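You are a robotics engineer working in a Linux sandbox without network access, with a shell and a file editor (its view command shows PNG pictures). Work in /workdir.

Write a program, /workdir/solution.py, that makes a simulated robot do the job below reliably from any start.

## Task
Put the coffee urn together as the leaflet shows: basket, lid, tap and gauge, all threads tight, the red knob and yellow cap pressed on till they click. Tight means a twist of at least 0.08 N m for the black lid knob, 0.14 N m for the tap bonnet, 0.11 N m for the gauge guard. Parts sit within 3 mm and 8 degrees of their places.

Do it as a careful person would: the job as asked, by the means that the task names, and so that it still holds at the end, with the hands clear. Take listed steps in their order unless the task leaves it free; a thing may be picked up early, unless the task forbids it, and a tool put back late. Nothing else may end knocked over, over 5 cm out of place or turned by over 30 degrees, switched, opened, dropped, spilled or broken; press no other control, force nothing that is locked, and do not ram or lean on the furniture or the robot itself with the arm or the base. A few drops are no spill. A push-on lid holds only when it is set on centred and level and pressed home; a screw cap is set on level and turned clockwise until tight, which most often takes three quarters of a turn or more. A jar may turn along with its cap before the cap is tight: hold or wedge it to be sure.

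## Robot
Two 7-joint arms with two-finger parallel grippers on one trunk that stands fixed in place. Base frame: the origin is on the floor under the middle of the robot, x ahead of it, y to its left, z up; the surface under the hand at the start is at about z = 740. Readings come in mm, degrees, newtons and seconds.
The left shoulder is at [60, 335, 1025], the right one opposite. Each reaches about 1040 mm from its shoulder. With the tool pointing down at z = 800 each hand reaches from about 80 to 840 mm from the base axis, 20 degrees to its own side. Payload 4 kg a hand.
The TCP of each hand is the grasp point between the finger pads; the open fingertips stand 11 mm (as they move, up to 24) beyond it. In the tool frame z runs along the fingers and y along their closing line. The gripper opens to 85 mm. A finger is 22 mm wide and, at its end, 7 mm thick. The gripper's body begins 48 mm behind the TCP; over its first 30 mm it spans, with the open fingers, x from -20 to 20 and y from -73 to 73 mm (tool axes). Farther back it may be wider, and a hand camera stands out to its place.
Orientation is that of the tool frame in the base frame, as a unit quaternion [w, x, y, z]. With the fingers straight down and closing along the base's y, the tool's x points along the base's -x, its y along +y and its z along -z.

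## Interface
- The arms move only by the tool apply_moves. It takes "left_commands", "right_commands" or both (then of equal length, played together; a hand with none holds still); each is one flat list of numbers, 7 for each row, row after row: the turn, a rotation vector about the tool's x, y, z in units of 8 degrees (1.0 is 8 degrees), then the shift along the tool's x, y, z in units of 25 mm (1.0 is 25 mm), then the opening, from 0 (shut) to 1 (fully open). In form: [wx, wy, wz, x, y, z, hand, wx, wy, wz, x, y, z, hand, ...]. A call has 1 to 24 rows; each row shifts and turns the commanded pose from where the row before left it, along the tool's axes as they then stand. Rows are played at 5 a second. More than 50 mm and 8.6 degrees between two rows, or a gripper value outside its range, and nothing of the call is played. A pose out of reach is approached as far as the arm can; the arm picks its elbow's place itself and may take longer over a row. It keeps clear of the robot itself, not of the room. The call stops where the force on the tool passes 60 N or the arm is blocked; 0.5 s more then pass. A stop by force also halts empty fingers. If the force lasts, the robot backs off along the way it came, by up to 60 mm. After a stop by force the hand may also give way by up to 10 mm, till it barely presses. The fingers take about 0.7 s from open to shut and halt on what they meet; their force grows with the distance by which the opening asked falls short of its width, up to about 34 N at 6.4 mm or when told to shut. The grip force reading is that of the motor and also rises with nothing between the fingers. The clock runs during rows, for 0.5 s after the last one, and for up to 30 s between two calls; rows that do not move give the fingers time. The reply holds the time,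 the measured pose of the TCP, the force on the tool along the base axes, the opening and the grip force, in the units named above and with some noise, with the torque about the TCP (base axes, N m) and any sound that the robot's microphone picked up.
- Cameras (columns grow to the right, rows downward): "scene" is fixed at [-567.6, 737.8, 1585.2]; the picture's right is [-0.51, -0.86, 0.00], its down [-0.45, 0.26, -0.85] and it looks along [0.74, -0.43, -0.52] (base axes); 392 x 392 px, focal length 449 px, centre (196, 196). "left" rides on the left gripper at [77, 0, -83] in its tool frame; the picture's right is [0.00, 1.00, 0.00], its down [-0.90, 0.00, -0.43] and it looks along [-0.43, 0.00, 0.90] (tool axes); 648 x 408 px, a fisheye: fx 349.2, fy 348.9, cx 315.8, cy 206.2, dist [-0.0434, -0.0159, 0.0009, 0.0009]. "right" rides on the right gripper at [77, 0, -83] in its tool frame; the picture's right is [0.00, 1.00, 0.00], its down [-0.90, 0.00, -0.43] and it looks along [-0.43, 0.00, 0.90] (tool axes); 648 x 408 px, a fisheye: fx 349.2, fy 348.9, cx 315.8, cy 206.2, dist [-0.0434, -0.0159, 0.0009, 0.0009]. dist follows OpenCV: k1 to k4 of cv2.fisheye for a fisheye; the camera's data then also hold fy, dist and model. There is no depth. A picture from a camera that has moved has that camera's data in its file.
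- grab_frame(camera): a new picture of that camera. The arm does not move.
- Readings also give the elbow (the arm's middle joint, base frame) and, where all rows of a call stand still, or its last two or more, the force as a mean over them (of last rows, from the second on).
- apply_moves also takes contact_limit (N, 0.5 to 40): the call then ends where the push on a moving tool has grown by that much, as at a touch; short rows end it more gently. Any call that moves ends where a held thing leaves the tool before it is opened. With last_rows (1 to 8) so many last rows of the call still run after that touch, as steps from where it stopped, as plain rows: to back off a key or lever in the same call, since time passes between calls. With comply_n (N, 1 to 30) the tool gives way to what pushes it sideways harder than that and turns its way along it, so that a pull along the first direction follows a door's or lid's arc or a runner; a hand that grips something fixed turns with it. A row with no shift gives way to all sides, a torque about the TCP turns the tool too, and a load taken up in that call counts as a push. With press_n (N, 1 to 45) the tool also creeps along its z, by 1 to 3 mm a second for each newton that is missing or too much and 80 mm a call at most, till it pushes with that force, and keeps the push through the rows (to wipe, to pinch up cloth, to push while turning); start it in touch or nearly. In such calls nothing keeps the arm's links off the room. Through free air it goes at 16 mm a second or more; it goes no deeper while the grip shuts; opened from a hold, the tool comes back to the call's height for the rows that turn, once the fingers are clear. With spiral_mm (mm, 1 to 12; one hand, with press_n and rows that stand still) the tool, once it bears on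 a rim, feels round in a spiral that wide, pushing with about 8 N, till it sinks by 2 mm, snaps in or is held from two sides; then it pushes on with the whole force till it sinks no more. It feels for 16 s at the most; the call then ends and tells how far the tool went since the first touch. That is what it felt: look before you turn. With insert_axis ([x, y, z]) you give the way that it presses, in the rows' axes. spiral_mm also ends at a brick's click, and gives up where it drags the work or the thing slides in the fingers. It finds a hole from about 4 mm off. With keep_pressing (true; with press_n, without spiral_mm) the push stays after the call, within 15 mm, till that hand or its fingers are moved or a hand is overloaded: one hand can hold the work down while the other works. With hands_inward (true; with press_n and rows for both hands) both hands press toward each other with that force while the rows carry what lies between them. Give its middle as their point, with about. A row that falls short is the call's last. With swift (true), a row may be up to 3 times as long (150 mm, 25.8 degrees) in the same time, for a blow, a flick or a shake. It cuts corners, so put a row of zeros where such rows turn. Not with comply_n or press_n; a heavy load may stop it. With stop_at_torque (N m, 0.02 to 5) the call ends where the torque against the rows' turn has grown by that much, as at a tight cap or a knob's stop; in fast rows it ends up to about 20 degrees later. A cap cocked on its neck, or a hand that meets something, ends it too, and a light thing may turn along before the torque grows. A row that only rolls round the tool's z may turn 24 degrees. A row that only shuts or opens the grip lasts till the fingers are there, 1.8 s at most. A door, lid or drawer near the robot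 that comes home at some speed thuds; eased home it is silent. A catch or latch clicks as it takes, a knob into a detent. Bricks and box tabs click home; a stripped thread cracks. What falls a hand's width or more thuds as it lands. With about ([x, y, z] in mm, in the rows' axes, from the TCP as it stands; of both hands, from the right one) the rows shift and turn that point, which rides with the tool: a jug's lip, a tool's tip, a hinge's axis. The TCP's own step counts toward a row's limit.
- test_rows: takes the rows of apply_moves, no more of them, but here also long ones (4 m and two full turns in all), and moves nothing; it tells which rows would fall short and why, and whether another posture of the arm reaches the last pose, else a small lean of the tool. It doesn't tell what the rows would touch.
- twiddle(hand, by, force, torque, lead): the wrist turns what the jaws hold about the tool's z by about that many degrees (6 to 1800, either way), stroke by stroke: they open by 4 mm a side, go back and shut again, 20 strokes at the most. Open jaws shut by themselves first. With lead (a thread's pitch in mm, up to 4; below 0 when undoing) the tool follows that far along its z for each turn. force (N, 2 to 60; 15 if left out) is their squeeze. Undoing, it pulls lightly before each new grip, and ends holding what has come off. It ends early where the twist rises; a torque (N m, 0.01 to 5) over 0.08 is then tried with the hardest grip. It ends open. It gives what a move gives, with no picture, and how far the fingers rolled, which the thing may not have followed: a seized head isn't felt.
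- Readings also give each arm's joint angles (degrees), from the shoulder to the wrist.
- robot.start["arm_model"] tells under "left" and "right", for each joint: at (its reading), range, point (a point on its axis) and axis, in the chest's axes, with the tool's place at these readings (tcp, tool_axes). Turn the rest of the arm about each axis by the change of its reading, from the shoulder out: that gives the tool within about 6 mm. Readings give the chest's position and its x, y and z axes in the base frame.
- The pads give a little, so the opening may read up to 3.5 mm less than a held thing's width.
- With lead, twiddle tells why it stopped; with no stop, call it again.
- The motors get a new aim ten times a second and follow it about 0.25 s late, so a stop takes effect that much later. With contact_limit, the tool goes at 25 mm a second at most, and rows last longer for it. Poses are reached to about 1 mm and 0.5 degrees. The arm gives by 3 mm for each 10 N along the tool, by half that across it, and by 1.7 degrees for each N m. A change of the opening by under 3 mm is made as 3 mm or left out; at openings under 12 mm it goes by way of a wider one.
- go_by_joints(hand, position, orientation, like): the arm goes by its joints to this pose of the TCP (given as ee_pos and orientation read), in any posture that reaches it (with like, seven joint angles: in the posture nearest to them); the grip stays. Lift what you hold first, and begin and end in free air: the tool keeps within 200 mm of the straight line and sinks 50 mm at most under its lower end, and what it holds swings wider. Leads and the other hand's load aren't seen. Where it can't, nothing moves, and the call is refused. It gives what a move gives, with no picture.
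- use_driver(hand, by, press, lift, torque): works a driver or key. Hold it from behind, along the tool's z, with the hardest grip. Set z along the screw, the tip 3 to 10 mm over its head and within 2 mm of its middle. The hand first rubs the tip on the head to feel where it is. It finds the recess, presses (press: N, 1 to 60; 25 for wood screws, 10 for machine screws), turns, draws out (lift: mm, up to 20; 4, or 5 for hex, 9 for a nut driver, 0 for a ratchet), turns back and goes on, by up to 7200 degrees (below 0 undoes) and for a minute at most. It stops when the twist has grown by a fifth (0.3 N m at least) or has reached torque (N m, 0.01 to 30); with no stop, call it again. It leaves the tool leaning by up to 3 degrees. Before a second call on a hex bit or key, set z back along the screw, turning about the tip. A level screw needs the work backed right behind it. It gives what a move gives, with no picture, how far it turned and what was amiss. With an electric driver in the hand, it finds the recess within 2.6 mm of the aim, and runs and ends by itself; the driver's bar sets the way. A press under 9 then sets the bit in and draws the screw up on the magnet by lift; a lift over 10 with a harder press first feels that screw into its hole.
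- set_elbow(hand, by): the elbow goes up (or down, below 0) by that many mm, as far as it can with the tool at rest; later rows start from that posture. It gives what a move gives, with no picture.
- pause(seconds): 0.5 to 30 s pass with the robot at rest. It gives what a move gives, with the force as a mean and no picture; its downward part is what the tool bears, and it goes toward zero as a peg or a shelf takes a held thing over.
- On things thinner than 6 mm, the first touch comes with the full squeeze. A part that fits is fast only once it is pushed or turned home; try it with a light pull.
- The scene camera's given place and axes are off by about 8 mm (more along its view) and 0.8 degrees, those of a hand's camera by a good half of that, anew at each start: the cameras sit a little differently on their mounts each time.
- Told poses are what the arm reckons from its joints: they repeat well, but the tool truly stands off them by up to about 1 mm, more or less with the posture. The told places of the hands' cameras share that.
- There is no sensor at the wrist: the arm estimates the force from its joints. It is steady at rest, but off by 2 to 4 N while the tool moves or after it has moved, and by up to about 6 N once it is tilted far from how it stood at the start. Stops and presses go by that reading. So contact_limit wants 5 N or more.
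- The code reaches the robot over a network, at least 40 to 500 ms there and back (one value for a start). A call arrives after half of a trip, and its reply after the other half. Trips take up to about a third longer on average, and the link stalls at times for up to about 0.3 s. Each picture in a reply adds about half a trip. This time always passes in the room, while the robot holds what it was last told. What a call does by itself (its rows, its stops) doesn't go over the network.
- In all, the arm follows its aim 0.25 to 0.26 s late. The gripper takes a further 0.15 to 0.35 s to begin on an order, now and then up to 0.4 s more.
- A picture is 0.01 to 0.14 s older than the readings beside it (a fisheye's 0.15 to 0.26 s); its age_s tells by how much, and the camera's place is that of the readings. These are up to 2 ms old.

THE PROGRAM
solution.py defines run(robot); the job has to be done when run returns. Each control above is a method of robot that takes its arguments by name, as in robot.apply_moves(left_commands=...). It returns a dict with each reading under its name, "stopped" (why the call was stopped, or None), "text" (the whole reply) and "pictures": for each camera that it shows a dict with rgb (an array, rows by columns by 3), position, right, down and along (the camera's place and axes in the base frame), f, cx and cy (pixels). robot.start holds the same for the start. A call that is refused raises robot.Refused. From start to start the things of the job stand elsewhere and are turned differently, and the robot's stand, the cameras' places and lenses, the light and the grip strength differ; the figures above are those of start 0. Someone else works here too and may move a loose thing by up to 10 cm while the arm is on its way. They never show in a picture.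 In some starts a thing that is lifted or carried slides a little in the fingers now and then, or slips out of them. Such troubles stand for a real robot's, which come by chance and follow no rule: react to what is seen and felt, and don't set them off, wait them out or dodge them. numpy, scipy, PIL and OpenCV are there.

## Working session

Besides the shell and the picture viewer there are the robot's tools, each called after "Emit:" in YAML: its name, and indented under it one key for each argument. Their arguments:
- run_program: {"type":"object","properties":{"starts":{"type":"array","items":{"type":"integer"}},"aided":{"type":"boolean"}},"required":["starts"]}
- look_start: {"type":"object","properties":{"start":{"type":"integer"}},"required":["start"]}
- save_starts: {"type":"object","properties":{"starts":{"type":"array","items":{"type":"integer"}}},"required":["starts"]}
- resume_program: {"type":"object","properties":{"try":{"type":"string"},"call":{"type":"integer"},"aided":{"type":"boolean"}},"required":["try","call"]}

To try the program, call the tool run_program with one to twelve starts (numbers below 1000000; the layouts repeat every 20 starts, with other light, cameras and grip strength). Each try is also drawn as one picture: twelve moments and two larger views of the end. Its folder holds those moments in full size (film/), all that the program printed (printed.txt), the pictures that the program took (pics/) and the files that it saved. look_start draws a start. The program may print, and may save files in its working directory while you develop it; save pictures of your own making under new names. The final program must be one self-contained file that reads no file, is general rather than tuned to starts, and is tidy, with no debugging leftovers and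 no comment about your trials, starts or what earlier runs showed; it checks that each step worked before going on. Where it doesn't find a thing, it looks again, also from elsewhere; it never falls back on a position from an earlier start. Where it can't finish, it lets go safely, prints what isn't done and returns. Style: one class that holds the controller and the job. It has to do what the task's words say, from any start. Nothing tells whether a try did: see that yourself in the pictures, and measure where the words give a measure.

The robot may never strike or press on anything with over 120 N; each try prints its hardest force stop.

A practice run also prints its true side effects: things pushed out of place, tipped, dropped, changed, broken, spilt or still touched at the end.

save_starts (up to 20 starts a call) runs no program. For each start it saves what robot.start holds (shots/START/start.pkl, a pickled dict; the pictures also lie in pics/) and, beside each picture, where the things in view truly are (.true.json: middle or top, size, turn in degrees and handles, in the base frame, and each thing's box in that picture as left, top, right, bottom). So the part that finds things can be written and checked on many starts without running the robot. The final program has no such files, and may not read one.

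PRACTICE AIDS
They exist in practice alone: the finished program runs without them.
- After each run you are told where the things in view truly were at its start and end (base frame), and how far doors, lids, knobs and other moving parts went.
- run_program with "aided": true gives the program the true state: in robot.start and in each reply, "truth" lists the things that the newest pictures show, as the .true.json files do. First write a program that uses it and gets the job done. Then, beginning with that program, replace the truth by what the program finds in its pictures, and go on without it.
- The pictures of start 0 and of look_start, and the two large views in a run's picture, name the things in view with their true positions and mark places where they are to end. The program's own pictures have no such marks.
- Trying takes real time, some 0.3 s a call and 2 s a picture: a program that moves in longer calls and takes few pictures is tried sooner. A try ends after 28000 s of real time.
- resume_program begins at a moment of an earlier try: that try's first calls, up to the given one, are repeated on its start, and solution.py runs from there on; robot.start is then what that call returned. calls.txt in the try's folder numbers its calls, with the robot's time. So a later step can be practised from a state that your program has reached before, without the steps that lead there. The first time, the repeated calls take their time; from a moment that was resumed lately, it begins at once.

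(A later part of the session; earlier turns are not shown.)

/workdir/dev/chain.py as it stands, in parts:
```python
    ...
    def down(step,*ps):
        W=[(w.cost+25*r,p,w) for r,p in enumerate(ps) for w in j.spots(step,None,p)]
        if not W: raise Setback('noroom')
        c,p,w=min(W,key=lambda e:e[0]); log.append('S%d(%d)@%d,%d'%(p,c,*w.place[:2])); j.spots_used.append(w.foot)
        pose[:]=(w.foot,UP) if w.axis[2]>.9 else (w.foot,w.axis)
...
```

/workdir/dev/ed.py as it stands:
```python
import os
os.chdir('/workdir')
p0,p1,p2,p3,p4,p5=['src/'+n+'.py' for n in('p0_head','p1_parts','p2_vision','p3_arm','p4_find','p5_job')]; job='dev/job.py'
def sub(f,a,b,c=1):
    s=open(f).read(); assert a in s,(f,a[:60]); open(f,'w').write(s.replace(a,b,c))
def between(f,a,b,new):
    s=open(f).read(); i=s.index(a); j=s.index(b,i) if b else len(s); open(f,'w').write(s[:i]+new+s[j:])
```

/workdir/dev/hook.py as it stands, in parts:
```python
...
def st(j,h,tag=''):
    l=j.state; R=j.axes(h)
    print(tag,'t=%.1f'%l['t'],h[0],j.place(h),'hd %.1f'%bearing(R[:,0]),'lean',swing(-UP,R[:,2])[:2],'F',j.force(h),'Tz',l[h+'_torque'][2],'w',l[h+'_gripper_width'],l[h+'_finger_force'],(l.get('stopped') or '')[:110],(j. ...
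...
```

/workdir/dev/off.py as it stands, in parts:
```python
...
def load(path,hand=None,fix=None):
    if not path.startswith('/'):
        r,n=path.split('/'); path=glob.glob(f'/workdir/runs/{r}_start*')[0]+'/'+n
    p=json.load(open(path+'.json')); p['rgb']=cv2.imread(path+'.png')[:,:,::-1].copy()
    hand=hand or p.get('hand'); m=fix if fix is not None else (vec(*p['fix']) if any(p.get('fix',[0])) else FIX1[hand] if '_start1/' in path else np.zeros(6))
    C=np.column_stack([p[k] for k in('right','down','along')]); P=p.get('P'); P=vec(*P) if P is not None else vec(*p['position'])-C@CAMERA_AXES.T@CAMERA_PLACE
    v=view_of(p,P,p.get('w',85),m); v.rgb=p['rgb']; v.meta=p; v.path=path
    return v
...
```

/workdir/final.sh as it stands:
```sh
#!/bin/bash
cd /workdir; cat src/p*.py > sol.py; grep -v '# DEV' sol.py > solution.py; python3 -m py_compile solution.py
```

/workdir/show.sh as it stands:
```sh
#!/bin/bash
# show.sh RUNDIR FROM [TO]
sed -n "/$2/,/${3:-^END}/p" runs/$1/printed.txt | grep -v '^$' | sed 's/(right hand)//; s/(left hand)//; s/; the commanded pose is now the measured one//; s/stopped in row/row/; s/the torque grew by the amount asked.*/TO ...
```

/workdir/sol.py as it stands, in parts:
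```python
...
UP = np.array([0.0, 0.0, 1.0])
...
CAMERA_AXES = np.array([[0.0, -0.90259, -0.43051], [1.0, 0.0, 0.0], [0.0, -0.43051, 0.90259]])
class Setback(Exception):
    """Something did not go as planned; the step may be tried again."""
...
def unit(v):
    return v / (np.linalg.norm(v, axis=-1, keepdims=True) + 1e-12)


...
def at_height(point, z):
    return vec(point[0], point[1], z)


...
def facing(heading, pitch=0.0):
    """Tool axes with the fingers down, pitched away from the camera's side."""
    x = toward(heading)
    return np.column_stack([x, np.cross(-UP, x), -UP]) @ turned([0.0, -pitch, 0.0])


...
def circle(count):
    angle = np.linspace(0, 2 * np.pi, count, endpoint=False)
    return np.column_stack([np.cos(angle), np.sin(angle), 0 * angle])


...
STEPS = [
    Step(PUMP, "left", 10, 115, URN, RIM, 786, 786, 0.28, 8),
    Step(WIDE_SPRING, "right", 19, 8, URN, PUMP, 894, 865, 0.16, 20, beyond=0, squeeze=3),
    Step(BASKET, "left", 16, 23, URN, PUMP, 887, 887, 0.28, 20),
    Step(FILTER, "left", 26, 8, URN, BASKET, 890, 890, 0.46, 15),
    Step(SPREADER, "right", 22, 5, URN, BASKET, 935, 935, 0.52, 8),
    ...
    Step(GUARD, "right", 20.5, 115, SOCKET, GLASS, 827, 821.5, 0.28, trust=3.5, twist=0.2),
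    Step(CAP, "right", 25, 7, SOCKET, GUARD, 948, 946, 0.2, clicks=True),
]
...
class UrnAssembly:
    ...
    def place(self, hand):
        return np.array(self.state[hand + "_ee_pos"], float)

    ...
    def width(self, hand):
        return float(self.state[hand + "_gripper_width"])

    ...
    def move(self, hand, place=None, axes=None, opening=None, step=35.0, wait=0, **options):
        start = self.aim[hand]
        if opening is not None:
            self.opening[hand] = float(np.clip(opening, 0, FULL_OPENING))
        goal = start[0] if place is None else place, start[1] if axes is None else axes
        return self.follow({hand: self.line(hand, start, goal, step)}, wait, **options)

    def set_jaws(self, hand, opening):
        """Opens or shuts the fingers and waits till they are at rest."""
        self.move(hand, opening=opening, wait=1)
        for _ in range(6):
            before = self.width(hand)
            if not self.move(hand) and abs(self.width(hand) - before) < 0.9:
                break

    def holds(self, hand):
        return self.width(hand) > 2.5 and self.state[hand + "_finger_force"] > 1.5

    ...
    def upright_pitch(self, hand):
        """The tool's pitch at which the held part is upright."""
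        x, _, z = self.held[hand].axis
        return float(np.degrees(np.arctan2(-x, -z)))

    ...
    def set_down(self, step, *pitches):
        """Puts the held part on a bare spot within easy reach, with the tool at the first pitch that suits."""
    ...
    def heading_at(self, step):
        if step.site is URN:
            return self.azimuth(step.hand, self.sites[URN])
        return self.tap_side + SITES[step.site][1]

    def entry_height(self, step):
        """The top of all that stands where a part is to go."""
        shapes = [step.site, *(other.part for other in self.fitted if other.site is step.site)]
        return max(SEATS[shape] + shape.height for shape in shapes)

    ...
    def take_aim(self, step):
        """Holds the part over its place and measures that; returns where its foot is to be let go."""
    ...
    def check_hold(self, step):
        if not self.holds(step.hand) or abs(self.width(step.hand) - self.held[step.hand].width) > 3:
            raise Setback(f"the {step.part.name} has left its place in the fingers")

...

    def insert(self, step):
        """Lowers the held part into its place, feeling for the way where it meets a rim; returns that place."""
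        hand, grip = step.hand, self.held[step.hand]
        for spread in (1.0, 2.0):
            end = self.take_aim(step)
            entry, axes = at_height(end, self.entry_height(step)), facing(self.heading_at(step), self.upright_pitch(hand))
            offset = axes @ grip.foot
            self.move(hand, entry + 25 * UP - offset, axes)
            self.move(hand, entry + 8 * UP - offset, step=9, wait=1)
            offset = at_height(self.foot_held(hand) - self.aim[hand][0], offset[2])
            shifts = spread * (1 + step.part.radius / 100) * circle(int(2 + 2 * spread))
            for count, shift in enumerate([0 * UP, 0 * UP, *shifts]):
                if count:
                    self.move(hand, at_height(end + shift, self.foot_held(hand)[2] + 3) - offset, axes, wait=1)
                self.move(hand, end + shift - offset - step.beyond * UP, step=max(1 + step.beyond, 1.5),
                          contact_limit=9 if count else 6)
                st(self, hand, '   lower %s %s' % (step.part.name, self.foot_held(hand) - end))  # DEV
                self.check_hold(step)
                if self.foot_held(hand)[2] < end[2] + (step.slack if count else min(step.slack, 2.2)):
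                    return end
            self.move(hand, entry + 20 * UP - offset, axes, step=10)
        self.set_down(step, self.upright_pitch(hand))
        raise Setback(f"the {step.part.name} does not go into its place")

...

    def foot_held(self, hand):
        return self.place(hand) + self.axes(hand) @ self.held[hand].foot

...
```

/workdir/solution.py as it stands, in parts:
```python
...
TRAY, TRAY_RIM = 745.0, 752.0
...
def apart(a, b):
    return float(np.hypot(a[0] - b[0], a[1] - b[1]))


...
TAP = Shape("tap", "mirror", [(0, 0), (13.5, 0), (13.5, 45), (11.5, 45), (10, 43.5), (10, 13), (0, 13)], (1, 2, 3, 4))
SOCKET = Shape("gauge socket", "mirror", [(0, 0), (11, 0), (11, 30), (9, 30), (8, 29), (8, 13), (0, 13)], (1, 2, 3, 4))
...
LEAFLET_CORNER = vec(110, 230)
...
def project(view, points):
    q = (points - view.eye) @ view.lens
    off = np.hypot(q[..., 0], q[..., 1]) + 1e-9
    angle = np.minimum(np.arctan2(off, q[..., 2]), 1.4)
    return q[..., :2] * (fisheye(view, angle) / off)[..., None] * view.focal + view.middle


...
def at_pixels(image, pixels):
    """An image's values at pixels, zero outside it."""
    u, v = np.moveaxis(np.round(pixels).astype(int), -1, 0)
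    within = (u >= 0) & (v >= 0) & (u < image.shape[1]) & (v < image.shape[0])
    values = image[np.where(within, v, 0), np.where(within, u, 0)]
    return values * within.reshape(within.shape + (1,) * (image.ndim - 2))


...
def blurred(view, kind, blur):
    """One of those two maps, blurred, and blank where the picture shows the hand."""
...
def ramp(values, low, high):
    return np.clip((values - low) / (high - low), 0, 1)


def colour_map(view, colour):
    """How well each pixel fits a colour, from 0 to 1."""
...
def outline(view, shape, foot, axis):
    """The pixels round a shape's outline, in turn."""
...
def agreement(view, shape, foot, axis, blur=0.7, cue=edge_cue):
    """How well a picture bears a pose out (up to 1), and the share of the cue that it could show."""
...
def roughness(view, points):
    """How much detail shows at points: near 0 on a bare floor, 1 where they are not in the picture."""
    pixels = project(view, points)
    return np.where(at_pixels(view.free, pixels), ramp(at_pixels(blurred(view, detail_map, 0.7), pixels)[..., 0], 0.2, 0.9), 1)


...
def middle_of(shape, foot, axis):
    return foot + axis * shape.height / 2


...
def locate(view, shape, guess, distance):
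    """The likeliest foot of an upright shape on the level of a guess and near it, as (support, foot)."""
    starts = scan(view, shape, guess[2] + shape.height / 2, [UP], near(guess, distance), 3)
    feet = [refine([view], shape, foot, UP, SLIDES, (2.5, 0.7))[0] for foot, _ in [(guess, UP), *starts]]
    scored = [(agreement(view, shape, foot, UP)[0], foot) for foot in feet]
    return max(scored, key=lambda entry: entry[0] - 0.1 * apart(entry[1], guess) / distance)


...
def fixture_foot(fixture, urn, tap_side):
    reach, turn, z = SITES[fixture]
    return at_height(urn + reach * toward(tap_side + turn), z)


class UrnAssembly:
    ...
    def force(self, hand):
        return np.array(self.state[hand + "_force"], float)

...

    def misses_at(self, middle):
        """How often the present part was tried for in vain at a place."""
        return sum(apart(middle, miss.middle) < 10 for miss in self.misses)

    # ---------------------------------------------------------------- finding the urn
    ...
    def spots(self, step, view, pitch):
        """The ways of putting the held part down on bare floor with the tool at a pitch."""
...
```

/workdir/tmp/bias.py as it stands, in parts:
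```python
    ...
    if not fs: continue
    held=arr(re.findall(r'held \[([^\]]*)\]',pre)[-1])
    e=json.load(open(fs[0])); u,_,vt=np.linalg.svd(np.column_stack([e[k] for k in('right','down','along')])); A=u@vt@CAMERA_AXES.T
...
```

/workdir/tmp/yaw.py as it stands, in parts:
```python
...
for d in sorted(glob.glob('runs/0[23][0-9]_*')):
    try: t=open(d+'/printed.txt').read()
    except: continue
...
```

```bash
cd /workdir; W=150 ./show.sh 046_start134 '.' | grep -v ' turn '| head -70
```

```text
 STOP row 2 : the held thing left the tool 308.7 w 27.9 4.0
 dropped t=309.5 r [ 519.5 -153.4 859.3] hd -76.7 F [ 1.1 -0.2 0.7] Tz 0.14 w 4.0 1.3 
== gauge seal t=310 call 6
 TRUE INHAND gauge seal [10.45 0.53 57.36] tilt 17 t 311.1
gauge seal: the gauge seal has left its place in the fingers; trying again
 seat gauge seal 0.81 0.15 [ 0.48 -0.46 13. ] False
 SEATED gauge seal [520.0, -149.0, 830.0] tilt 17 z[822.0, 837.0] want 812
 seat gauge seal 0.71 0.15 [-0.28 -0.33 13. ] True
 SEATED gauge seal [520.0, -149.0, 830.0] tilt 17 z[822.0, 837.0] want 812
== gauge tube t=324 call 18
 confirm [0.6, -0.05]
 found 0.64 [ 590.18 -329.92 807. ] [0. 0. 1.] true [590.0, -331.0, 807.0] z[745.0, 869.0]
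 grips [0, 0, 0, 0, 0, 1] [0. 0. 0.]
 hover gauge tube [ 589.95 -330.44 745. ] 0.47 [-0.22 -0.53 0. ] 0.0 0.0
 down [-0.75 -0.56 0.01] t=332.6 r [ 589.2 -331. 864.1] hd 0.1 F [1.5 1. 3.6] Tz 0.2 w 28.9 0.1 
 shut t=334.7 r [ 589.2 -331. 864.3] hd 0.1 F [1.8 0.9 3.9] Tz 0.18 w 13.7 18.9 
 lifted t=336.1 r [ 589.7 -330.6 888.3] hd 0.1 F [ 2.8 0.5 -0.7] Tz 0.05 w 13.7 19.0 
 held [ 0.75 -0. 119.1 ] 13.7
 grip gauge tube 0.67 0.67 [0. 0. 1.] 0.0
 aim gauge tube gauge socket 0.68 [ 519.3 -149.45 799. ] [-0.49 -0.92 0. ]
 true guide - inhand [519.0, -149.0, 946.0] z[884.0, 1008.0]
 lower gauge tube [ 0.19 0.1 15.1 ] t=343.9 r [ 518.8 -148.5 955.2] hd -77.4 F [2.3 1. 2.3] Tz -0.03 w 13.7 18.8 row 3 : TOUCH
 lower gauge tube [ 0.3 1.08 13.5 ] t=346.3 r [ 519.5 -148.3 953.6] hd -76.8 F [ 1.7 -0.4 2.4] Tz 0.25 w 13.7 18.5 row 4 : TOUCH
 lower gauge tube [ 0.41 -0.34 13.61] t=348.6 r [ 519.6 -148.2 953.7] hd -76.8 F [2.7 0.4 2.2] Tz 0.18 w 13.7 18.9 row 3 : TOUCH
 lower gauge tube [ 0.19 2.4 13.2 ] t=350.8 r [ 518.8 -146.2 953.3] hd -77.3 F [2.1 0.6 1.1] Tz 0.27 w 13.7 18.8 row 3 : TOUCH
 lower gauge tube [-1.83 1.44 12.6 ] t=353.2 r [ 517.7 -147.9 952.7] hd -76.8 F [ 1.5 -0.1 1.9] Tz 0.11 w 13.7 18.8 row 4 : TOUCH
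 lower gauge tube [-0.01 -0.5 12.6 ] t=355.3 r [ 518.6 -149.1 952.7] hd -77.3 F [ 1.6 -0.4 1.5] Tz 0.15 w 13.7 18.6 row 3 : TOUCH
 grip gauge tube 0.7 0.7 [0. 0. 0.] 0.0
 aim gauge tube gauge socket 0.72 [ 519.66 -148.64 799. ] [0.36 0.8 0. ]
 true guide - inhand [519.0, -149.0, 946.0] tilt 1 z[884.0, 1008.0]
 lower gauge tube [-0.3 -0.26 12.2 ] t=361.3 r [ 520. -147.9 952.3] hd -76.8 F [ 1.9 -0.1 2.4] Tz 0.12 w 13.7 18.7 row 3 : TOUCH
 lower gauge tube [ 0.54 0.78 12.2 ] t=363.6 r [ 520.1 -147.8 952.3] hd -76.8 F [3.4 0.3 3.1] Tz 0.19 w 13.7 18.2 row 4 : TOUCH
 lower gauge tube [ 2.98 0.38 11.5 ] t=366.0 r [ 521.8 -147.6 951.6] hd -77.2 F [2.1 0.8 3.2] Tz 0.08 w 13.7 18.3 row 4 : TOUCH
 lower gauge tube [ 1.98 1.66 11.01] t=368.3 r [ 521.7 -145.2 951.1] hd -77.2 F [ 0.4 -0.8 1.5] Tz 0.12 w 13.7 18.2 row 4 : TOUCH
 lower gauge tube [-1.7 2.84 10.8 ] t=370.7 r [ 518.2 -145.7 950.9] hd -76.8 F [0.7 0.2 1.8] Tz 0.17 w 13.7 18.4 row 4 : TOUCH
 lower gauge tube [-1.37 -0.8 10.8 ] t=373.1 r [ 517.6 -148.6 950.9] hd -76.8 F [ 2.2 -0.1 4.7] Tz 0.09 w 13.7 18.3 row 4 : TOUCH
 lower gauge tube [-0.11 -1.94 10.6 ] t=375.4 r [ 519.2 -149.7 950.7] hd -77.3 F [ 3.3 -0.9 2.8] Tz 0.12 w 13.7 18.4 row 4 : TOUCH
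 lower gauge tube [ 1.35 -0.95 10.5 ] t=377.9 r [ 521.4 -149.3 950.6] hd -76.8 F [ 3.2 -1.4 2.1] Tz 0.16 w 13.7 18.4 row 4 : TOUCH
 TRUE INHAND gauge tube [ 0.47 -0.27 -0.55] tilt 22 t 382.7
 grip gauge tube 0.44 0.44 [0. 0. 0.] 0.0
 set down 4.0 [ 660. -106. 745.] [0. 0. 1.] -9.109811503882597 [ 0. -0. 0.]
gauge tube: the gauge tube does not go into its place; trying again
 confirm [0.51, -0.05, -0.06]
 found 0.37 [ 659.46 -107.07 802. ] [0. 0. 1.] true [660.0, -107.0, 802.0] z[740.0, 864.0]
 grips [0, 0, 0, 6, 6, 18] [0. 0. 0.]
 hover gauge tube [ 659.5 -106.2 740. ] 0.64 [0.04 0.86 0. ] 0.0 0.0
 down [ 0.3 -0.7 -0.69] t=413.2 r [ 659.8 -106.9 858.4] hd 0.1 F [ 1.8 -1.9 4.1] Tz 0.15 w 29.6 0.0 
 shut t=415.6 r [ 659.8 -107.1 859. ] hd 0.1 F [ 1.7 -2.2 3.8] Tz 0.22 w 13.1 20.0 
 lifted t=416.8 r [ 659.6 -107. 882.8] hd 0.1 F [ 2. -1.1 0.5] Tz 0.02 w 13.1 19.2 
 held [ 0.18 -0. 118.4 ] 13.1
 grip gauge tube 0.7 0.71 [3.54 0. 1.93] 1.9999999999426927
 aim gauge tube gauge socket 0.7 [ 519.88 -148.82 799. ] [ 0.22 -0.17 0. ]
 true guide - inhand [520.0, -149.0, 946.0] z[883.0, 1008.0]
 lower gauge tube [ 0.5 -0.65 11.4 ] t=424.8 r [ 520.6 -150.1 950.8] hd -76.6 F [ 1.1 -0.3 3.4] Tz 0.05 w 13.1 19.3 row 3 : TOUCH
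 lower gauge tube [-0.8 1.46 11.5 ] t=427.1 r [ 519.3 -148. 950.9] hd -77.1 F [ 1.3 -0.1 2.9] Tz 0.21 w 13.1 19.4 row 4 : TOUCH
 lower gauge tube [ 1.34 -0.43 11.4 ] t=429.5 r [ 520.7 -149.3 950.8] hd -77.1 F [ 2.5 -1. 1.7] Tz 0.22 w 13.1 19.7 row 4 : TOUCH
 lower gauge tube [-0. 3.06 11. ] t=431.9 r [ 520.1 -146.4 950.4] hd -77.1 F [ 2.9 -0.9 3.6] Tz 0.19 w 13.1 19.0 row 4 : TOUCH
 lower gauge tube [-1.93 -0.6 10.6 ] t=434.4 r [ 518.5 -148.5 950. ] hd -77.0 F [ 2.6 -0.1 0.9] Tz 0.23 w 13.1 19.6 row 4 : TOUCH
 lower gauge tube [-0.34 0.19 10.5 ] t=436.8 r [ 519.8 -149.6 949.9] hd -76.9 F [ 2.3 -0.5 2.3] Tz 0.17 w 13.1 18.9 row 4 : TOUCH
 grip gauge tube 0.68 0.7 [3.5 0. 0.93] 1.9999999999426927
 aim gauge tube gauge socket 0.68 [ 519.51 -148.9 799. ] [-0.37 -0.09 0. ]
 true guide - inhand [520.0, -149.0, 946.0] tilt 1 z[884.0, 1008.0]
 lower gauge tube [ 0.12 -0.5 10.5 ] t=443.0 r [ 519.3 -149.6 949.9] hd -76.9 F [1. 0.7 1.8] Tz 0.22 w 13.1 19.0 row 4 : TOUCH
 lower gauge tube [-0.38 0.9 10.2 ] t=445.3 r [ 518.8 -148.2 949.6] hd -76.9 F [1.2 0.1 2.4] Tz 0.16 w 13.1 19.3 row 4 : TOUCH
 lower gauge tube [ 2.48 1.29 10.3 ] t=447.7 r [ 522.4 -148.4 949.7] hd -77.0 F [ 2.1 -1.1 0.8] Tz 0.04 w 13.1 18.9 row 4 : TOUCH
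 lower gauge tube [1.18 1.71 9.9 ] t=450.1 r [ 520.5 -147.2 949.3] hd -77.0 F [ 1.2 -1.4 1.3] Tz 0.25 w 13.1 18.7 row 4 : TOUCH
 lower gauge tube [-1.22 2.71 9.6 ] t=452.4 r [ 518.1 -146.2 949. ] hd -77.0 F [ 2.3 -0.3 1.4] Tz 0.07 w 13.1 18.3 row 4 : TOUCH
 lower gauge tube [-2.8 1.24 9.1 ] t=454.9 r [ 517.3 -148.6 948.5] hd -77.1 F [1.1 1.3 2.3] Tz 0.13 w 12.7 18.0 row 4 : TOUCH
 lower gauge tube [-1.51 -2.43 8.8 ] t=457.2 r [ 518.4 -150.6 948.2] hd -76.9 F [1.7 0.1 3.4] Tz 0.12 w 12.7 17.4 row 4 : TOUCH
 lower gauge tube [ 1.59 -1.27 8.8 ] t=459.6 r [ 520.8 -150.7 948.2] hd -77.0 F [ 1.6 -0.1 2.2] Tz 0.12 w 12.7 18.0 row 4 : TOUCH
```

```bash
cd /workdir; W=150 ./show.sh 046_start134 '^== gauge tube' | grep -E 'SEATED|again|==|END|TRUE|lower gauge guard' | cut -c1-130 | tail -32; python3 - <<'E'
import glob,json
for f in sorted(glob.glob('/workdir/runs/046_start134/5*.json'))[-8:]:
    d=json.load(open(f)); print(f.split('/')[-1],[(t['name'][6:],t['foot_top_z'],t['tilt']) for t in d['truth'] if t['name'] in('gauge seal','gauge tube','gauge guard')])
E
ls runs/046_start134/*.png | head -4; ls runs/038_start13[24]/*released.png runs/038_start12[26]/*released.png
```

```text
gauge tube: the gauge tube does not go into its place; trying again
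 TRUE INHAND gauge tube [-0.53 0.18 -0.89] tilt 22 t 635.2
gauge tube: the gauge tube does not go into its place; trying again
 TRUE INHAND gauge tube [-1.03 -0.48 -1.4 ] tilt 20 t 721.1
gauge tube: the gauge tube does not go into its place; trying again
 TRUE INHAND gauge tube [-0.6 0.27 -1.08] tilt 22 t 808.9
gauge tube: the gauge tube does not go into its place; trying again
 SEATED gauge tube [521.0, -148.0, 888.0] tilt 1 z[826.0, 950.0] want 821
== gauge guard t=881 call 411
 lower gauge guard [ 1.81 -1.37 2.8 ] t=913.5 r [ 523.1 -147.3 968.7] hd -77.1 F [1.3 0.2 2.4] Tz 0.05 w 20.7 38.7 row 9 : TOUCH
 lower gauge guard [-0.89 0.53 3. ] t=916.0 r [ 520.4 -145.4 968.9] hd -77.1 F [2. 0.9 2. ] Tz 0.09 w 20.7 38.5 row 3 : TOUCH
 lower gauge guard [-0.73 0.61 3.4 ] t=918.4 r [ 521.6 -145.8 969.3] hd -77.1 F [ 2.4 -0.2 3.1] Tz 0.09 w 20.7 39.2 row 3 : TOUCH
 lower gauge guard [-2.03 2.48 3. ] t=920.8 r [ 519.7 -143.8 968.9] hd -76.8 F [ 1.5 -0.3 2.6] Tz 0.09 w 20.7 38.6 row 3 : TOUCH
 lower gauge guard [-2.27 0.67 3. ] t=923.2 r [ 519.5 -146. 968.9] hd -76.8 F [1.7 1.2 1.9] Tz 0.22 w 20.7 38.7 row 3 : TOUCH
 lower gauge guard [-1.36 0.17 3.1 ] t=925.7 r [ 520.4 -146.5 969. ] hd -77.3 F [0.8 0.7 0.8] Tz 0.18 w 20.7 38.8 row 3 : TOUCH
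 TRUE INHAND gauge guard [ 0.4 0.49 -0.09] tilt 2 t 931.5
 lower gauge guard [ 0.96 0.77 113.3 ] t=935.6 r [ 521.9 -145.6 1079.2] hd -76.9 F [ 1.8 -0.6 1.2] Tz 0.11 w 20.7 38.6 row 6 : TOU
 lower gauge guard [ -0.01 -1.32 106.4 ] t=938.1 r [ 521.8 -146.6 1072.3] hd -76.9 F [1.2 0.3 1.9] Tz 0.17 w 20.7 38.6 row 5 : TOU
 lower gauge guard [ 1.9 1.22 105.91] t=940.4 r [ 524.1 -145.8 1071.8] hd -77.2 F [ 3.4 -0.1 2.1] Tz 0.04 w 20.7 38.7 row 4 : TOUC
 lower gauge guard [ 2.42 1.63 106.01] t=942.8 r [ 522.8 -145. 1071.9] hd -76.9 F [ 3.4 -1.6 1.8] Tz 0.03 w 20.7 38.6 row 4 : TOUC
 lower gauge guard [ -3.08 1.97 106.8 ] t=945.0 r [ 519.6 -144. 1072.7] hd -76.9 F [ 1.4 -0.8 2.8] Tz 0.19 w 20.7 39.0 row 3 : TOU
 lower gauge guard [ -2.03 0.11 106.2 ] t=947.4 r [ 520.3 -146.3 1072.1] hd -76.9 F [ 1.1 -1.8 2.3] Tz 0.11 w 20.7 38.7 row 4 : TO
 lower gauge guard [ -2.37 -2.44 105.7 ] t=949.7 r [ 518.7 -148.2 1071.6] hd -77.3 F [ 2.3 -0.3 2.9] Tz 0.14 w 20.7 38.1 row 4 : T
 lower gauge guard [ 3.23 -1.01 105.1 ] t=952.0 r [ 524. -147.6 1071. ] hd -76.8 F [1.5 0.7 1.8] Tz 0.04 w 20.7 38.8 row 4 : TOUCH
 TRUE MOVED gauge tube [ 521. -147. 888.] -> [546.0, -105.0, 788.0] tilt 45 z[738.0, 838.0] t 958.9
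 TRUE INHAND gauge guard [-11.66 0.08 -2.32] tilt 10 t 958.9
gauge guard: the gauge guard does not go into its place; trying again
 lower gauge guard [ 1.18 -0.15 2.6 ] t=1014.2 r [ 522.8 -145.8 968.5] hd -77.1 F [ 0.8 -1.2 1.3] Tz 0.08 w 19.6 38.8 row 9 : TOUC
 lower gauge guard [-0.21 0.18 2.3 ] t=1016.8 r [ 521.2 -145.3 968.2] hd -77.1 F [ 1.6 -1.3 0.3] Tz 0.11 w 19.6 38.5 row 3 : TOUCH
 lower gauge guard [-0.09 -1.95 -0.29] t=1019.0 r [ 522.4 -148.3 965.6] hd -77.2 F [ 1.3 -3.1 4.7] Tz 0.12 w 19.2 38.9 
 SEATED gauge guard [523.0, -148.0, 887.0] z[821.0, 952.0] want 821.5
END
550_aim_gauge_guard.json [('tube', [826.0, 950.0], 1), ('guard', [999.0, 1131.0], 2)]
551_spot_gauge_guard.json [('seal', [815.0, 826.0], 6), ('tube', [738.0, 838.0], 45), ('guard', [907.0, 1042.0], 10)]
552_find_gauge_guard.json [('tube', [738.0, 838.0], 45), ('guard', [740.0, 871.0], 0)]
553_find_gauge_guard.json [('seal', [815.0, 826.0], 6), ('tube', [738.0, 838.0], 45), ('guard', [740.0, 871.0], 0)]
554_hover_gauge_guard.json [('seal', [815.0, 826.0], 6), ('tube', [738.0, 838.0], 45), ('guard', [740.0, 871.0], 0)]
555_aim_gauge_guard.json [('seal', [815.0, 826.0], 6), ('tube', [738.0, 838.0], 45), ('guard', [1000.0, 1131.0], 0)]
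556_aim_gauge_guard.json [('seal', [815.0, 826.0], 6), ('tube', [738.0, 838.0], 45), ('guard', [1025.0, 1157.0], 0)]
557_seat_gauge_guard.json [('guard', [821.0, 952.0], 0)]
runs/046_start134/501_aim_gauge_seal.png
runs/046_start134/502_seat_gauge_seal.png
runs/046_start134/503_seat_gauge_seal.png
runs/046_start134/504_find_gauge_tube.png
runs/038_start122/034_released.png
runs/038_start126/041_released.png
runs/038_start132/035_released.png
runs/038_start134/046_released.png
```

```bash
cd /workdir; cat > tmp/bias2.py <<'E'
import sys,glob,json,re,numpy as np
sys.path.insert(0,'.')
from sol import *
np.set_printoptions(precision=2,suppress=True,linewidth=150)
def arr(s): return np.array([float(x) for x in s.replace(',',' ').split()])
for step in STEPS:
    n=step.part.name; R=[]; L=[]
    for d in sorted(glob.glob('runs/03[0-7]_*')+glob.glob('runs/027_*')):
        t=open(d+'/printed.txt').read()
        m=list(re.finditer(r'aim %s %s (\S+) \[([^\]]*)\] \[([^\]]*)\]'%(n,step.guide.name),t)); fs=sorted(glob.glob(d+'/*aim_%s.json'%n.replace(' ','_')))
        if len(m)!=1 or len(fs)!=1: continue
        m=m[0]; pre=t[:m.start()]; hh=re.findall(r'held \[([^\]]*)\]',pre)
        if not hh: continue
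        held=arr(hh[-1]); e=json.load(open(fs[0])); u,_,vt=np.linalg.svd(np.column_stack([e[k] for k in('right','down','along')])); A=u@vt@CAMERA_AXES.T
        tr={x['name']:x for x in e['truth']}
        fin=re.findall(r' SEATED %s \[([^\]]*)\] tilt [01] '%n,t[m.end():])
        if n not in tr or not fin: continue
        dh=np.array(tr[n]['centre'])-(np.array(e['P'])+A@held+UP*step.part.height/2)
        ds=arr(fin[0])-arr(m.group(2)); o=unit(A[:,0]*[1,1,0]); s=np.cross(UP,o)
        lows=re.findall(r'lower %s \[([^\]]*)\]'%n,t[m.end():]); low=arr(lows[-1]); shift=arr(m.group(3))
        if np.linalg.norm((dh-ds)[:2])<4: R.append([dh@o,dh@s,ds@o,ds@s,(dh-ds)@o,(dh-ds)@s,low@o,low@s,shift@o,shift@s]); L.append(len(lows))
    R=np.array(R)
    if len(R): print('%-19s n%2d retries %2d hand %s site %s err %s sd %s low %s seen-known %s'%(n,len(R),sum(l>1 for l in L),R.mean(0)[:2],R.mean(0)[2:4],R.mean(0)[4:6],R.std(0)[4:6],R.mean(0)[6:8],R.mean(0)[8:]))
E
python3 tmp/bias2.py; grep -h -E 'hover gauge guard|aim gauge guard|lower gauge guard' runs/046_start134/printed.txt | cut -c1-120 | head -5; python3 -c "
import json,glob
d=json.load(open(glob.glob('/workdir/runs/037_start100/*hover_gauge_guard.json')[0]));print([t for t in d['truth'] if 'gauge' in t['name']])"
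```

```text
pump tube           n37 retries  1 hand [0.4  0.14] site [ 0.3  -0.15] err [0.1  0.29] sd [0.76 0.73] low [ 0.24 -0.1 ] seen-known [-0.14  0.78]
wide basket spring  n36 retries  0 hand [-0.32 -0.04] site [-0.94 -0.22] err [0.62 0.17] sd [0.75 0.69] low [-0.02 -0.11] seen-known [1.48 0.19]
coffee basket       n36 retries  0 hand [-0.  0.] site [0.36 0.02] err [-0.36 -0.02] sd [0.76 0.58] low [0.41 0.16] seen-known [-0.34  0.73]
mesh filter         n36 retries  0 hand [-0.12  0.14] site [0.16 0.05] err [-0.28  0.09] sd [0.58 0.62] low [0.22 0.05] seen-known [0.17 0.67]
water spreader      n35 retries  0 hand [-0.1  -0.16] site [ 0.06 -0.11] err [-0.16 -0.06] sd [0.57 0.69] low [ 0.21 -0.07] seen-known [ 0.81 -0.02]
urn lid             n 4 retries  0 hand [0.46 0.14] site [0.47 0.24] err [-0.  -0.1] sd [0.34 0.73] low [-0.08  0.3 ] seen-known [ 0.   -0.51]
black lid knob      n33 retries  5 hand [-0.11 -0.24] site [ 0.35 -0.03] err [-0.46 -0.21] sd [1.  0.8] low [ 0.25 -0.17] seen-known [-0.23  0.23]
seat cup            n32 retries  1 hand [-0.33 -0.08] site [-0.14 -0.06] err [-0.19 -0.02] sd [0.66 0.62] low [0.02 0.13] seen-known [ 2.43 -0.77]
tap stem            n33 retries  5 hand [-0.19 -0.17] site [-0.08  0.03] err [-0.11 -0.2 ] sd [0.57 0.55] low [0.05 0.07] seen-known [-0.02  0.06]
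narrow tap spring   n28 retries  0 hand [-0.3   0.03] site [0.09 0.41] err [-0.39 -0.38] sd [0.6  0.57] low [0.35 0.33] seen-known [-0.04 -0.01]
tap bonnet          n29 retries  1 hand [-0.5  -0.06] site [0.18 0.12] err [-0.68 -0.17] sd [0.72 0.59] low [ 0.29 -0.04] seen-known [-0.03 -0.04]
red tap knob        n29 retries  1 hand [-0.83  0.  ] site [-0.49  0.16] err [-0.34 -0.15] sd [0.49 0.85] low [0.25 0.5 ] seen-known [ 0.79 -0.05]
gauge seal          n17 retries  1 hand [-0.57  0.06] site [-0.36 -0.05] err [-0.21  0.11] sd [0.71 0.84] low [0.32 0.11] seen-known [0.94 0.53]
gauge tube          n20 retries  0 hand [-0.55 -0.33] site [-0.62 -0.12] err [ 0.07 -0.21] sd [0.59 0.43] low [-0.12  0.28] seen-known [ 0.25 -0.22]
gauge guard         n15 retries  5 hand [-0.77  0.08] site [1.01 0.11] err [-1.78 -0.03] sd [1.07 0.49] low [1.31 0.03] seen-known [-1.31  0.39]
gauge cap           n16 retries  9 hand [ 0.55 -0.1 ] site [-0.67 -0.05] err [ 1.22 -0.05] sd [0.79 0.28] low [-1.13 -0.05] seen-known [0.92 0.23]
   hover gauge guard [ 546.33 -469.56  740.  ] 0.6477174286487501 [ 0.09 -0.5   0.  ] 0.0 0.0
   aim gauge guard gauge tube 0.53 [ 521.62 -145.82  821.  ] [ 1.67  3.41 22.  ]
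   lower gauge guard [ 1.81 -1.37  2.8 ] t=913.5 r [ 523.1 -147.3  968.7] hd -77.1 lean [-0.14 -0.18] F [1.3 0.2 2.4] Tz
   lower gauge guard [-0.89  0.53  3.  ] t=916.0 r [ 520.4 -145.4  968.9] hd -77.1 lean [-0.14 -0.18] F [2.  0.9 2. ] Tz
   lower gauge guard [-0.73  0.61  3.4 ] t=918.4 r [ 521.6 -145.8  969.3] hd -77.1 lean [0.05 0.25] F [ 2.4 -0.2  3.1] T
[{'name': 'gauge seal', 'centre': [512.0, -2.0, 816.0], 'size': [15.0, 15.0, 9.0], 'yaw': -12.0, 'tilt': 0, 'foot_top_z': [812.0, 821.0]}, {'name': 'gauge tube', 'centre': [512.0, -3.0, 883.0], 'size': [14.0, 14.0, 124.0], 'yaw': -170.0, 'tilt': 0, 'foot_top_z': [821.0, 945.0]}, {'name': 'gauge guard', 'centre': [681.0, -287.0, 805.0], 'size': [30.0, 30.0, 131.0], 'yaw': -16.0, 'tilt': 0, 'foot_top_z': [740.0, 871.0]}, {'name': 'gauge cap', 'centre': [331.0, -235.0, 754.0], 'size': [25.0, 25.0, 19.0], 'yaw': -105.0, 'tilt': 0, 'foot_top_z': [745.0, 764.0]}]
```

```bash
cd /workdir; PYTHONPATH=dev:$PYTHONPATH python3 - <<'E'
from ed import *
sub(p1,'948, 946, 0.2, clicks=True)','948, 946, 0.2, trust=3.5, clicks=True)')
s=open(p5).read(); a=s.index('    def insert('); b=s.index('    def foot_held(')
s=s[:a]+'''    def approach(self, step):
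        """Brings the held part to just above its place. Returns where its foot is to be let go, and the tool's
        axes and the offset from the TCP's aim to the foot for the way down."""
        hand, end = step.hand, self.take_aim(step)
        entry, axes = at_height(end, self.entry_height(step)), facing(self.heading_at(step), self.upright_pitch(hand))
        offset = axes @ self.held[hand].foot
        self.move(hand, entry + 25 * UP - offset, axes)
        self.move(hand, entry + 8 * UP - offset, step=9, wait=1)
        return end, axes, at_height(self.foot_held(hand) - self.aim[hand][0], offset[2])

    def insert(self, step):
        """Lowers the held part into its place, feeling for the way where it meets a rim; returns that place.
        It is drawn out to be aimed anew only if it has hardly gone in."""
        hand, entry, outside = step.hand, self.entry_height(step), True
        for spread in (1.0, 2.0):
            if outside:
                end, axes, offset = self.approach(step)
            shifts = spread * (1 + step.part.radius / 100) * circle(int(2 + 2 * spread))
            for count, shift in enumerate([0 * UP, 0 * UP, *shifts]):
                if count or not outside:
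                    self.move(hand, at_height(end + shift, self.foot_held(hand)[2] + 3) - offset, axes, wait=1)
                self.move(hand, end + shift - offset - step.beyond * UP, step=max(1 + step.beyond, 1.5),
                          contact_limit=9 if count else 6)
                st(self, hand, '   lower %s %s' % (step.part.name, self.foot_held(hand) - end))  # DEV
                self.check_hold(step)
                if self.foot_held(hand)[2] < end[2] + (step.slack if count else min(step.slack, 2.2)):
                    return end
            outside = spread > 1 or self.foot_held(hand)[2] > entry - 20
            if outside:
                self.move(hand, at_height(end, entry + 20) - offset, axes, step=10)
        self.set_down(step, self.upright_pitch(hand))
        raise Setback(f"the {step.part.name} does not go into its place")

    def drop_in(self, step):
        """Lets a part fall into its socket and shuts the fingers again, to fetch it out if it stayed in the mouth."""
        hand = step.hand
        self.set_jaws(hand, step.width + 5)
        self.set_jaws(hand, step.width - step.squeeze)
        st(self, hand, '   dropped')  # DEV
        if self.holds(hand) and self.width(hand) > self.opening[hand] + 1:
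            self.move(hand, self.place(hand) + 25 * UP, step=3, wait=1)
            self.set_down(step, step.pitch)
            raise Setback(f"the {step.part.name} stuck in its socket's mouth")

'''+s[b:]
open(p5,'w').write(s)
E
./final.sh; awk 'length>120{print FILENAME":"FNR": "$0}' src/p*.py | grep -v DEV
```

```text
src/p1_parts.py:58: FILTER = Shape("mesh filter", "mirror", [(10, 0), (54, 0), (54, 3), (50, 3), (13, 3), (13, 22), (10, 22)], (1, 2, 3, 4, 5, 6))
src/p1_parts.py:71: GUARD = Shape("gauge guard", "steel", [(11, 0), (14.6, 0), (14.6, 15.5), (9.8, 15.5), (10.2, 131), (8, 131), (8, 9), (11, 9)],
src/p1_parts.py:76: URN = Shape("coffee urn body", "mirror", [(0, 0), (78, 0), (78, 30), (74, 30), (74, 212), (75.5, 212), (75.5, 215), (72.5, 215),
src/p2_vision.py:198:     mask = cv2.fillPoly(np.zeros(view.free.shape, np.uint8), [np.round(outline(view, shape, foot, axis)).astype(np.int32)], 1)
src/p2_vision.py:334:     return np.where(at_pixels(view.free, pixels), ramp(at_pixels(blurred(view, detail_map, 0.7), pixels)[..., 0], 0.2, 0.9), 1)
src/p2_vision.py:340:     pixels = project(view, np.dstack([*np.meshgrid(*(corner[:, None] + np.arange(size))), np.full((size, size), TRAY_RIM)]))
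src/p2_vision.py:341:     green = cv2.morphologyEx(np.uint8(at_pixels(colour_map(view, "green"), pixels) > 0.4), cv2.MORPH_OPEN, np.ones((7, 7)))
src/p2_vision.py:343:     for patch in sorted(cv2.findContours(green, cv2.RETR_EXTERNAL, cv2.CHAIN_APPROX_SIMPLE)[0], key=cv2.contourArea)[-1:]:
src/p2_vision.py:458:         return np.mean([agreement(view, fixture, fixture_foot(fixture, urn, angle), UP, 1.2)[0] for fixture in (TAP, SOCKET)])
src/p3_arm.py:231:             room = min(self.clearance(balls, posts, [a, *self.line(hand, a, b, 12.0)]) for a, b in zip(corners, corners[1:]))
src/p4_find.py:111:                 found = search(views[1:], part, lambda places: ground(places) & around(places), part in self.maybe_toppled, 5)
src/p4_find.py:113:                 found = [(score - 0.06 * self.misses_at(middle_of(part, *pose)) - apart(middle_of(part, *pose), middle) / 2000, pose)
src/p5_job.py:97:             offsets = [(8 + abs(shift), np.maximum(shift * axes[:, 0], [-9, -9, -1])) for shift in (-7.6, -3.8, 3.8, 7.6)]
src/p5_job.py:138:                 ways += [(*end, pitch, [bearing(-end[1]) + turn]) for pitch in (0, -20, 20) for turn in (0, 180) for end in ends]
src/p5_job.py:224:                 if all(spot[:2] > self.origin + LEAFLET_CORNER - 80) or roughness(view, spot + 12 * circle(8)).mean() > 0.1:
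src/p5_job.py:235:                     footprint = np.concatenate([circle(14) * (radius + margin) + at_height(foot + axis * middle[2], TRAY)
src/p5_job.py:250:             ways += [(way.cost + 25 * rank, way) for rank, pitch in enumerate(pitches) for way in self.spots(step, view, pitch)]
src/p5_job.py:506:                 score, foot = max((locate(view, part, at_height(site, z), 9) for z in heights), key=lambda entry: entry[0])
```

```bash
cd /workdir; PYTHONPATH=dev:$PYTHONPATH python3 - <<'E'
from ed import *
sub(p1,'''(10, 22)], (1, 2, 3, 4, 5, 6))''','''(10, 22)],
               (1, 2, 3, 4, 5, 6))''')
sub(p1,'''(8, 9), (11, 9)],
              (1, 2, 4, 5))''','''(8, 9),
                                       (11, 9)], (1, 2, 4, 5))''')
sub(p1,'''(75.5, 215), (72.5, 215),
                                          (72.5, 50)''','''(75.5, 215),
                                          (72.5, 215), (72.5, 50)''')
sub(p2,'''    mask = cv2.fillPoly(np.zeros(view.free.shape, np.uint8), [np.round(outline(view, shape, foot, axis)).astype(np.int32)], 1)
''','''    pixels = np.round(outline(view, shape, foot, axis)).astype(np.int32)
    mask = cv2.fillPoly(np.zeros(view.free.shape, np.uint8), [pixels], 1)
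''')
sub(p2,'''    return np.where(at_pixels(view.free, pixels), ramp(at_pixels(blurred(view, detail_map, 0.7), pixels)[..., 0], 0.2, 0.9), 1)
''','''    detail = at_pixels(blurred(view, detail_map, 0.7), pixels)[..., 0]
    return np.where(at_pixels(view.free, pixels), ramp(detail, 0.2, 0.9), 1)
''')
sub(p2,'''    pixels = project(view, np.dstack([*np.meshgrid(*(corner[:, None] + np.arange(size))), np.full((size, size), TRAY_RIM)]))
    green = cv2.morphologyEx(np.uint8(at_pixels(colour_map(view, "green"), pixels) > 0.4), cv2.MORPH_OPEN, np.ones((7, 7)))
    tray = np.zeros_like(green)
    for patch in sorted(cv2.findContours(green, cv2.RETR_EXTERNAL, cv2.CHAIN_APPROX_SIMPLE)[0], key=cv2.contourArea)[-1:]:
''','''    grid = np.meshgrid(*(corner[:, None] + np.arange(size)))
    pixels = project(view, np.dstack([*grid, np.full((size, size), TRAY_RIM)]))
    green = np.uint8(at_pixels(colour_map(view, "green"), pixels) > 0.4)
    green = cv2.morphologyEx(green, cv2.MORPH_OPEN, np.ones((7, 7)))
    tray = np.zeros_like(green)
    patches, _ = cv2.findContours(green, cv2.RETR_EXTERNAL, cv2.CHAIN_APPROX_SIMPLE)
    for patch in sorted(patches, key=cv2.contourArea)[-1:]:
''')
sub(p2,'''        return np.mean([agreement(view, fixture, fixture_foot(fixture, urn, angle), UP, 1.2)[0] for fixture in (TAP, SOCKET)])
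''','''        return np.mean([agreement(view, fixture, fixture_foot(fixture, urn, angle), UP, 1.2)[0]
                        for fixture in (TAP, SOCKET)])
''')
sub(p3,'''12.0)]) for a, b in zip(corners, corners[1:]))''','''12.0)])
                       for a, b in zip(corners, corners[1:]))''')
sub(p4,'''around(places), part in self.maybe_toppled, 5)''','''around(places),
                               part in self.maybe_toppled, 5)''')
sub(p4,'''                found = [(score - 0.06 * self.misses_at(middle_of(part, *pose)) - apart(middle_of(part, *pose), middle) / 2000, pose)
                         for score, *pose in found]
''','''                found = [(score - self.doubt(middle_of(part, *pose), middle), pose) for score, *pose in found]
''')
sub(p4,'''    def misses_at(self, middle):
        """How often the present part was tried for in vain at a place."""
        return sum(apart(middle, miss.middle) < 10 for miss in self.misses)
''','''    def doubt(self, middle, expected):
        """What speaks against a part's being at a place: vain tries for it there, and the way from where it was."""
        return 0.06 * sum(apart(middle, miss.middle) < 10 for miss in self.misses) + apart(middle, expected) / 2000
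''')
sub(p5,'''[-9, -9, -1])) for shift in (-7.6, -3.8, 3.8, 7.6)]''','''[-9, -9, -1]))
                       for shift in (-7.6, -3.8, 3.8, 7.6)]''')
sub(p5,'''+ turn]) for pitch in (0, -20, 20) for turn in (0, 180) for end in ends]''','''+ turn])
                         for pitch in (0, -20, 20) for turn in (0, 180) for end in ends]''')
sub(p5,'''                if all(spot[:2] > self.origin + LEAFLET_CORNER - 80) or roughness(view, spot + 12 * circle(8)).mean() > 0.1:
''','''                on_leaflet = all(spot[:2] > self.origin + LEAFLET_CORNER - 80)
                if on_leaflet or roughness(view, spot + 12 * circle(8)).mean() > 0.1:
''')
sub(p5,'''                    footprint = np.concatenate([circle(14) * (radius + margin) + at_height(foot + axis * middle[2], TRAY)
                                                for middle, radius in cuts for margin in (-radius / 2, 4, 12, 20)])
''','''                    footprint = np.vstack([circle(14) * (radius + margin) + at_height(foot + axis * middle[2], TRAY)
                                           for middle, radius in cuts for margin in (-radius / 2, 4, 12, 20)])
''')
sub(p5,'''way) for rank, pitch in enumerate(pitches) for way in self.spots(step, view, pitch)]''','''way)
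                     for rank, pitch in enumerate(pitches) for way in self.spots(step, view, pitch)]''')
sub(p5,'''                score, foot = max((locate(view, part, at_height(site, z), 9) for z in heights), key=lambda entry: entry[0])
''','''                sightings = [locate(view, part, at_height(site, z), 9) for z in heights]
                score, foot = max(sightings, key=lambda entry: entry[0])
''')
E
./final.sh; awk 'length>120' solution.py; grep -n 'misses_at\|self.force(\|def force\|\bst(' solution.py
cp solution.py tmp/final_047.py; cp -r src tmp/src_047
```

```text
757:    def force(self, hand):
```

```bash
cd /workdir; PYTHONPATH=dev:$PYTHONPATH python3 - <<'E'
from ed import *
sub(p3,'''    def force(self, hand):
        return np.array(self.state[hand + "_force"], float)

''','')
E
echo 'UrnAssembly.force=lambda j,h:np.array(j.state[h+"_force"],float)' >> dev/hook.py; ./final.sh; cp solution.py tmp/final_047.py; rm -r tmp/src_047; cp -r src tmp/src_047; python3 - <<'E'
import ast,builtins
s=open('/workdir/solution.py').read(); t=ast.parse(s)
cls=[n for n in t.body if isinstance(n,ast.ClassDef) and n.name=='UrnAssembly'][0]
have={n.name for n in cls.body if isinstance(n,ast.FunctionDef)}|{n.attr for n in ast.walk(cls) if isinstance(n,ast.Attribute) and isinstance(n.ctx,ast.Store)}
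print('missing attrs',{n.attr for n in ast.walk(cls) if isinstance(n,ast.Attribute) and isinstance(n.value,ast.Name) and n.value.id=='self'}-have)
bound={n.id for n in ast.walk(t) if isinstance(n,ast.Name) and isinstance(n.ctx,ast.Store)}|{n.name for n in ast.walk(t) if isinstance(n,(ast.FunctionDef,ast.ClassDef,ast.ExceptHandler))}|{n.arg for n in ast.walk(t) if isinstance(n,ast.arg)}|{(a.asname or a.name) for n in ast.walk(t) if isinstance(n,(ast.Import,ast.ImportFrom)) for a in n.names}|set(dir(builtins))
print('unbound',{n.id for n in ast.walk(t) if isinstance(n,ast.Name)}-bound)
E
```

```text
missing attrs set()
unbound set()
```

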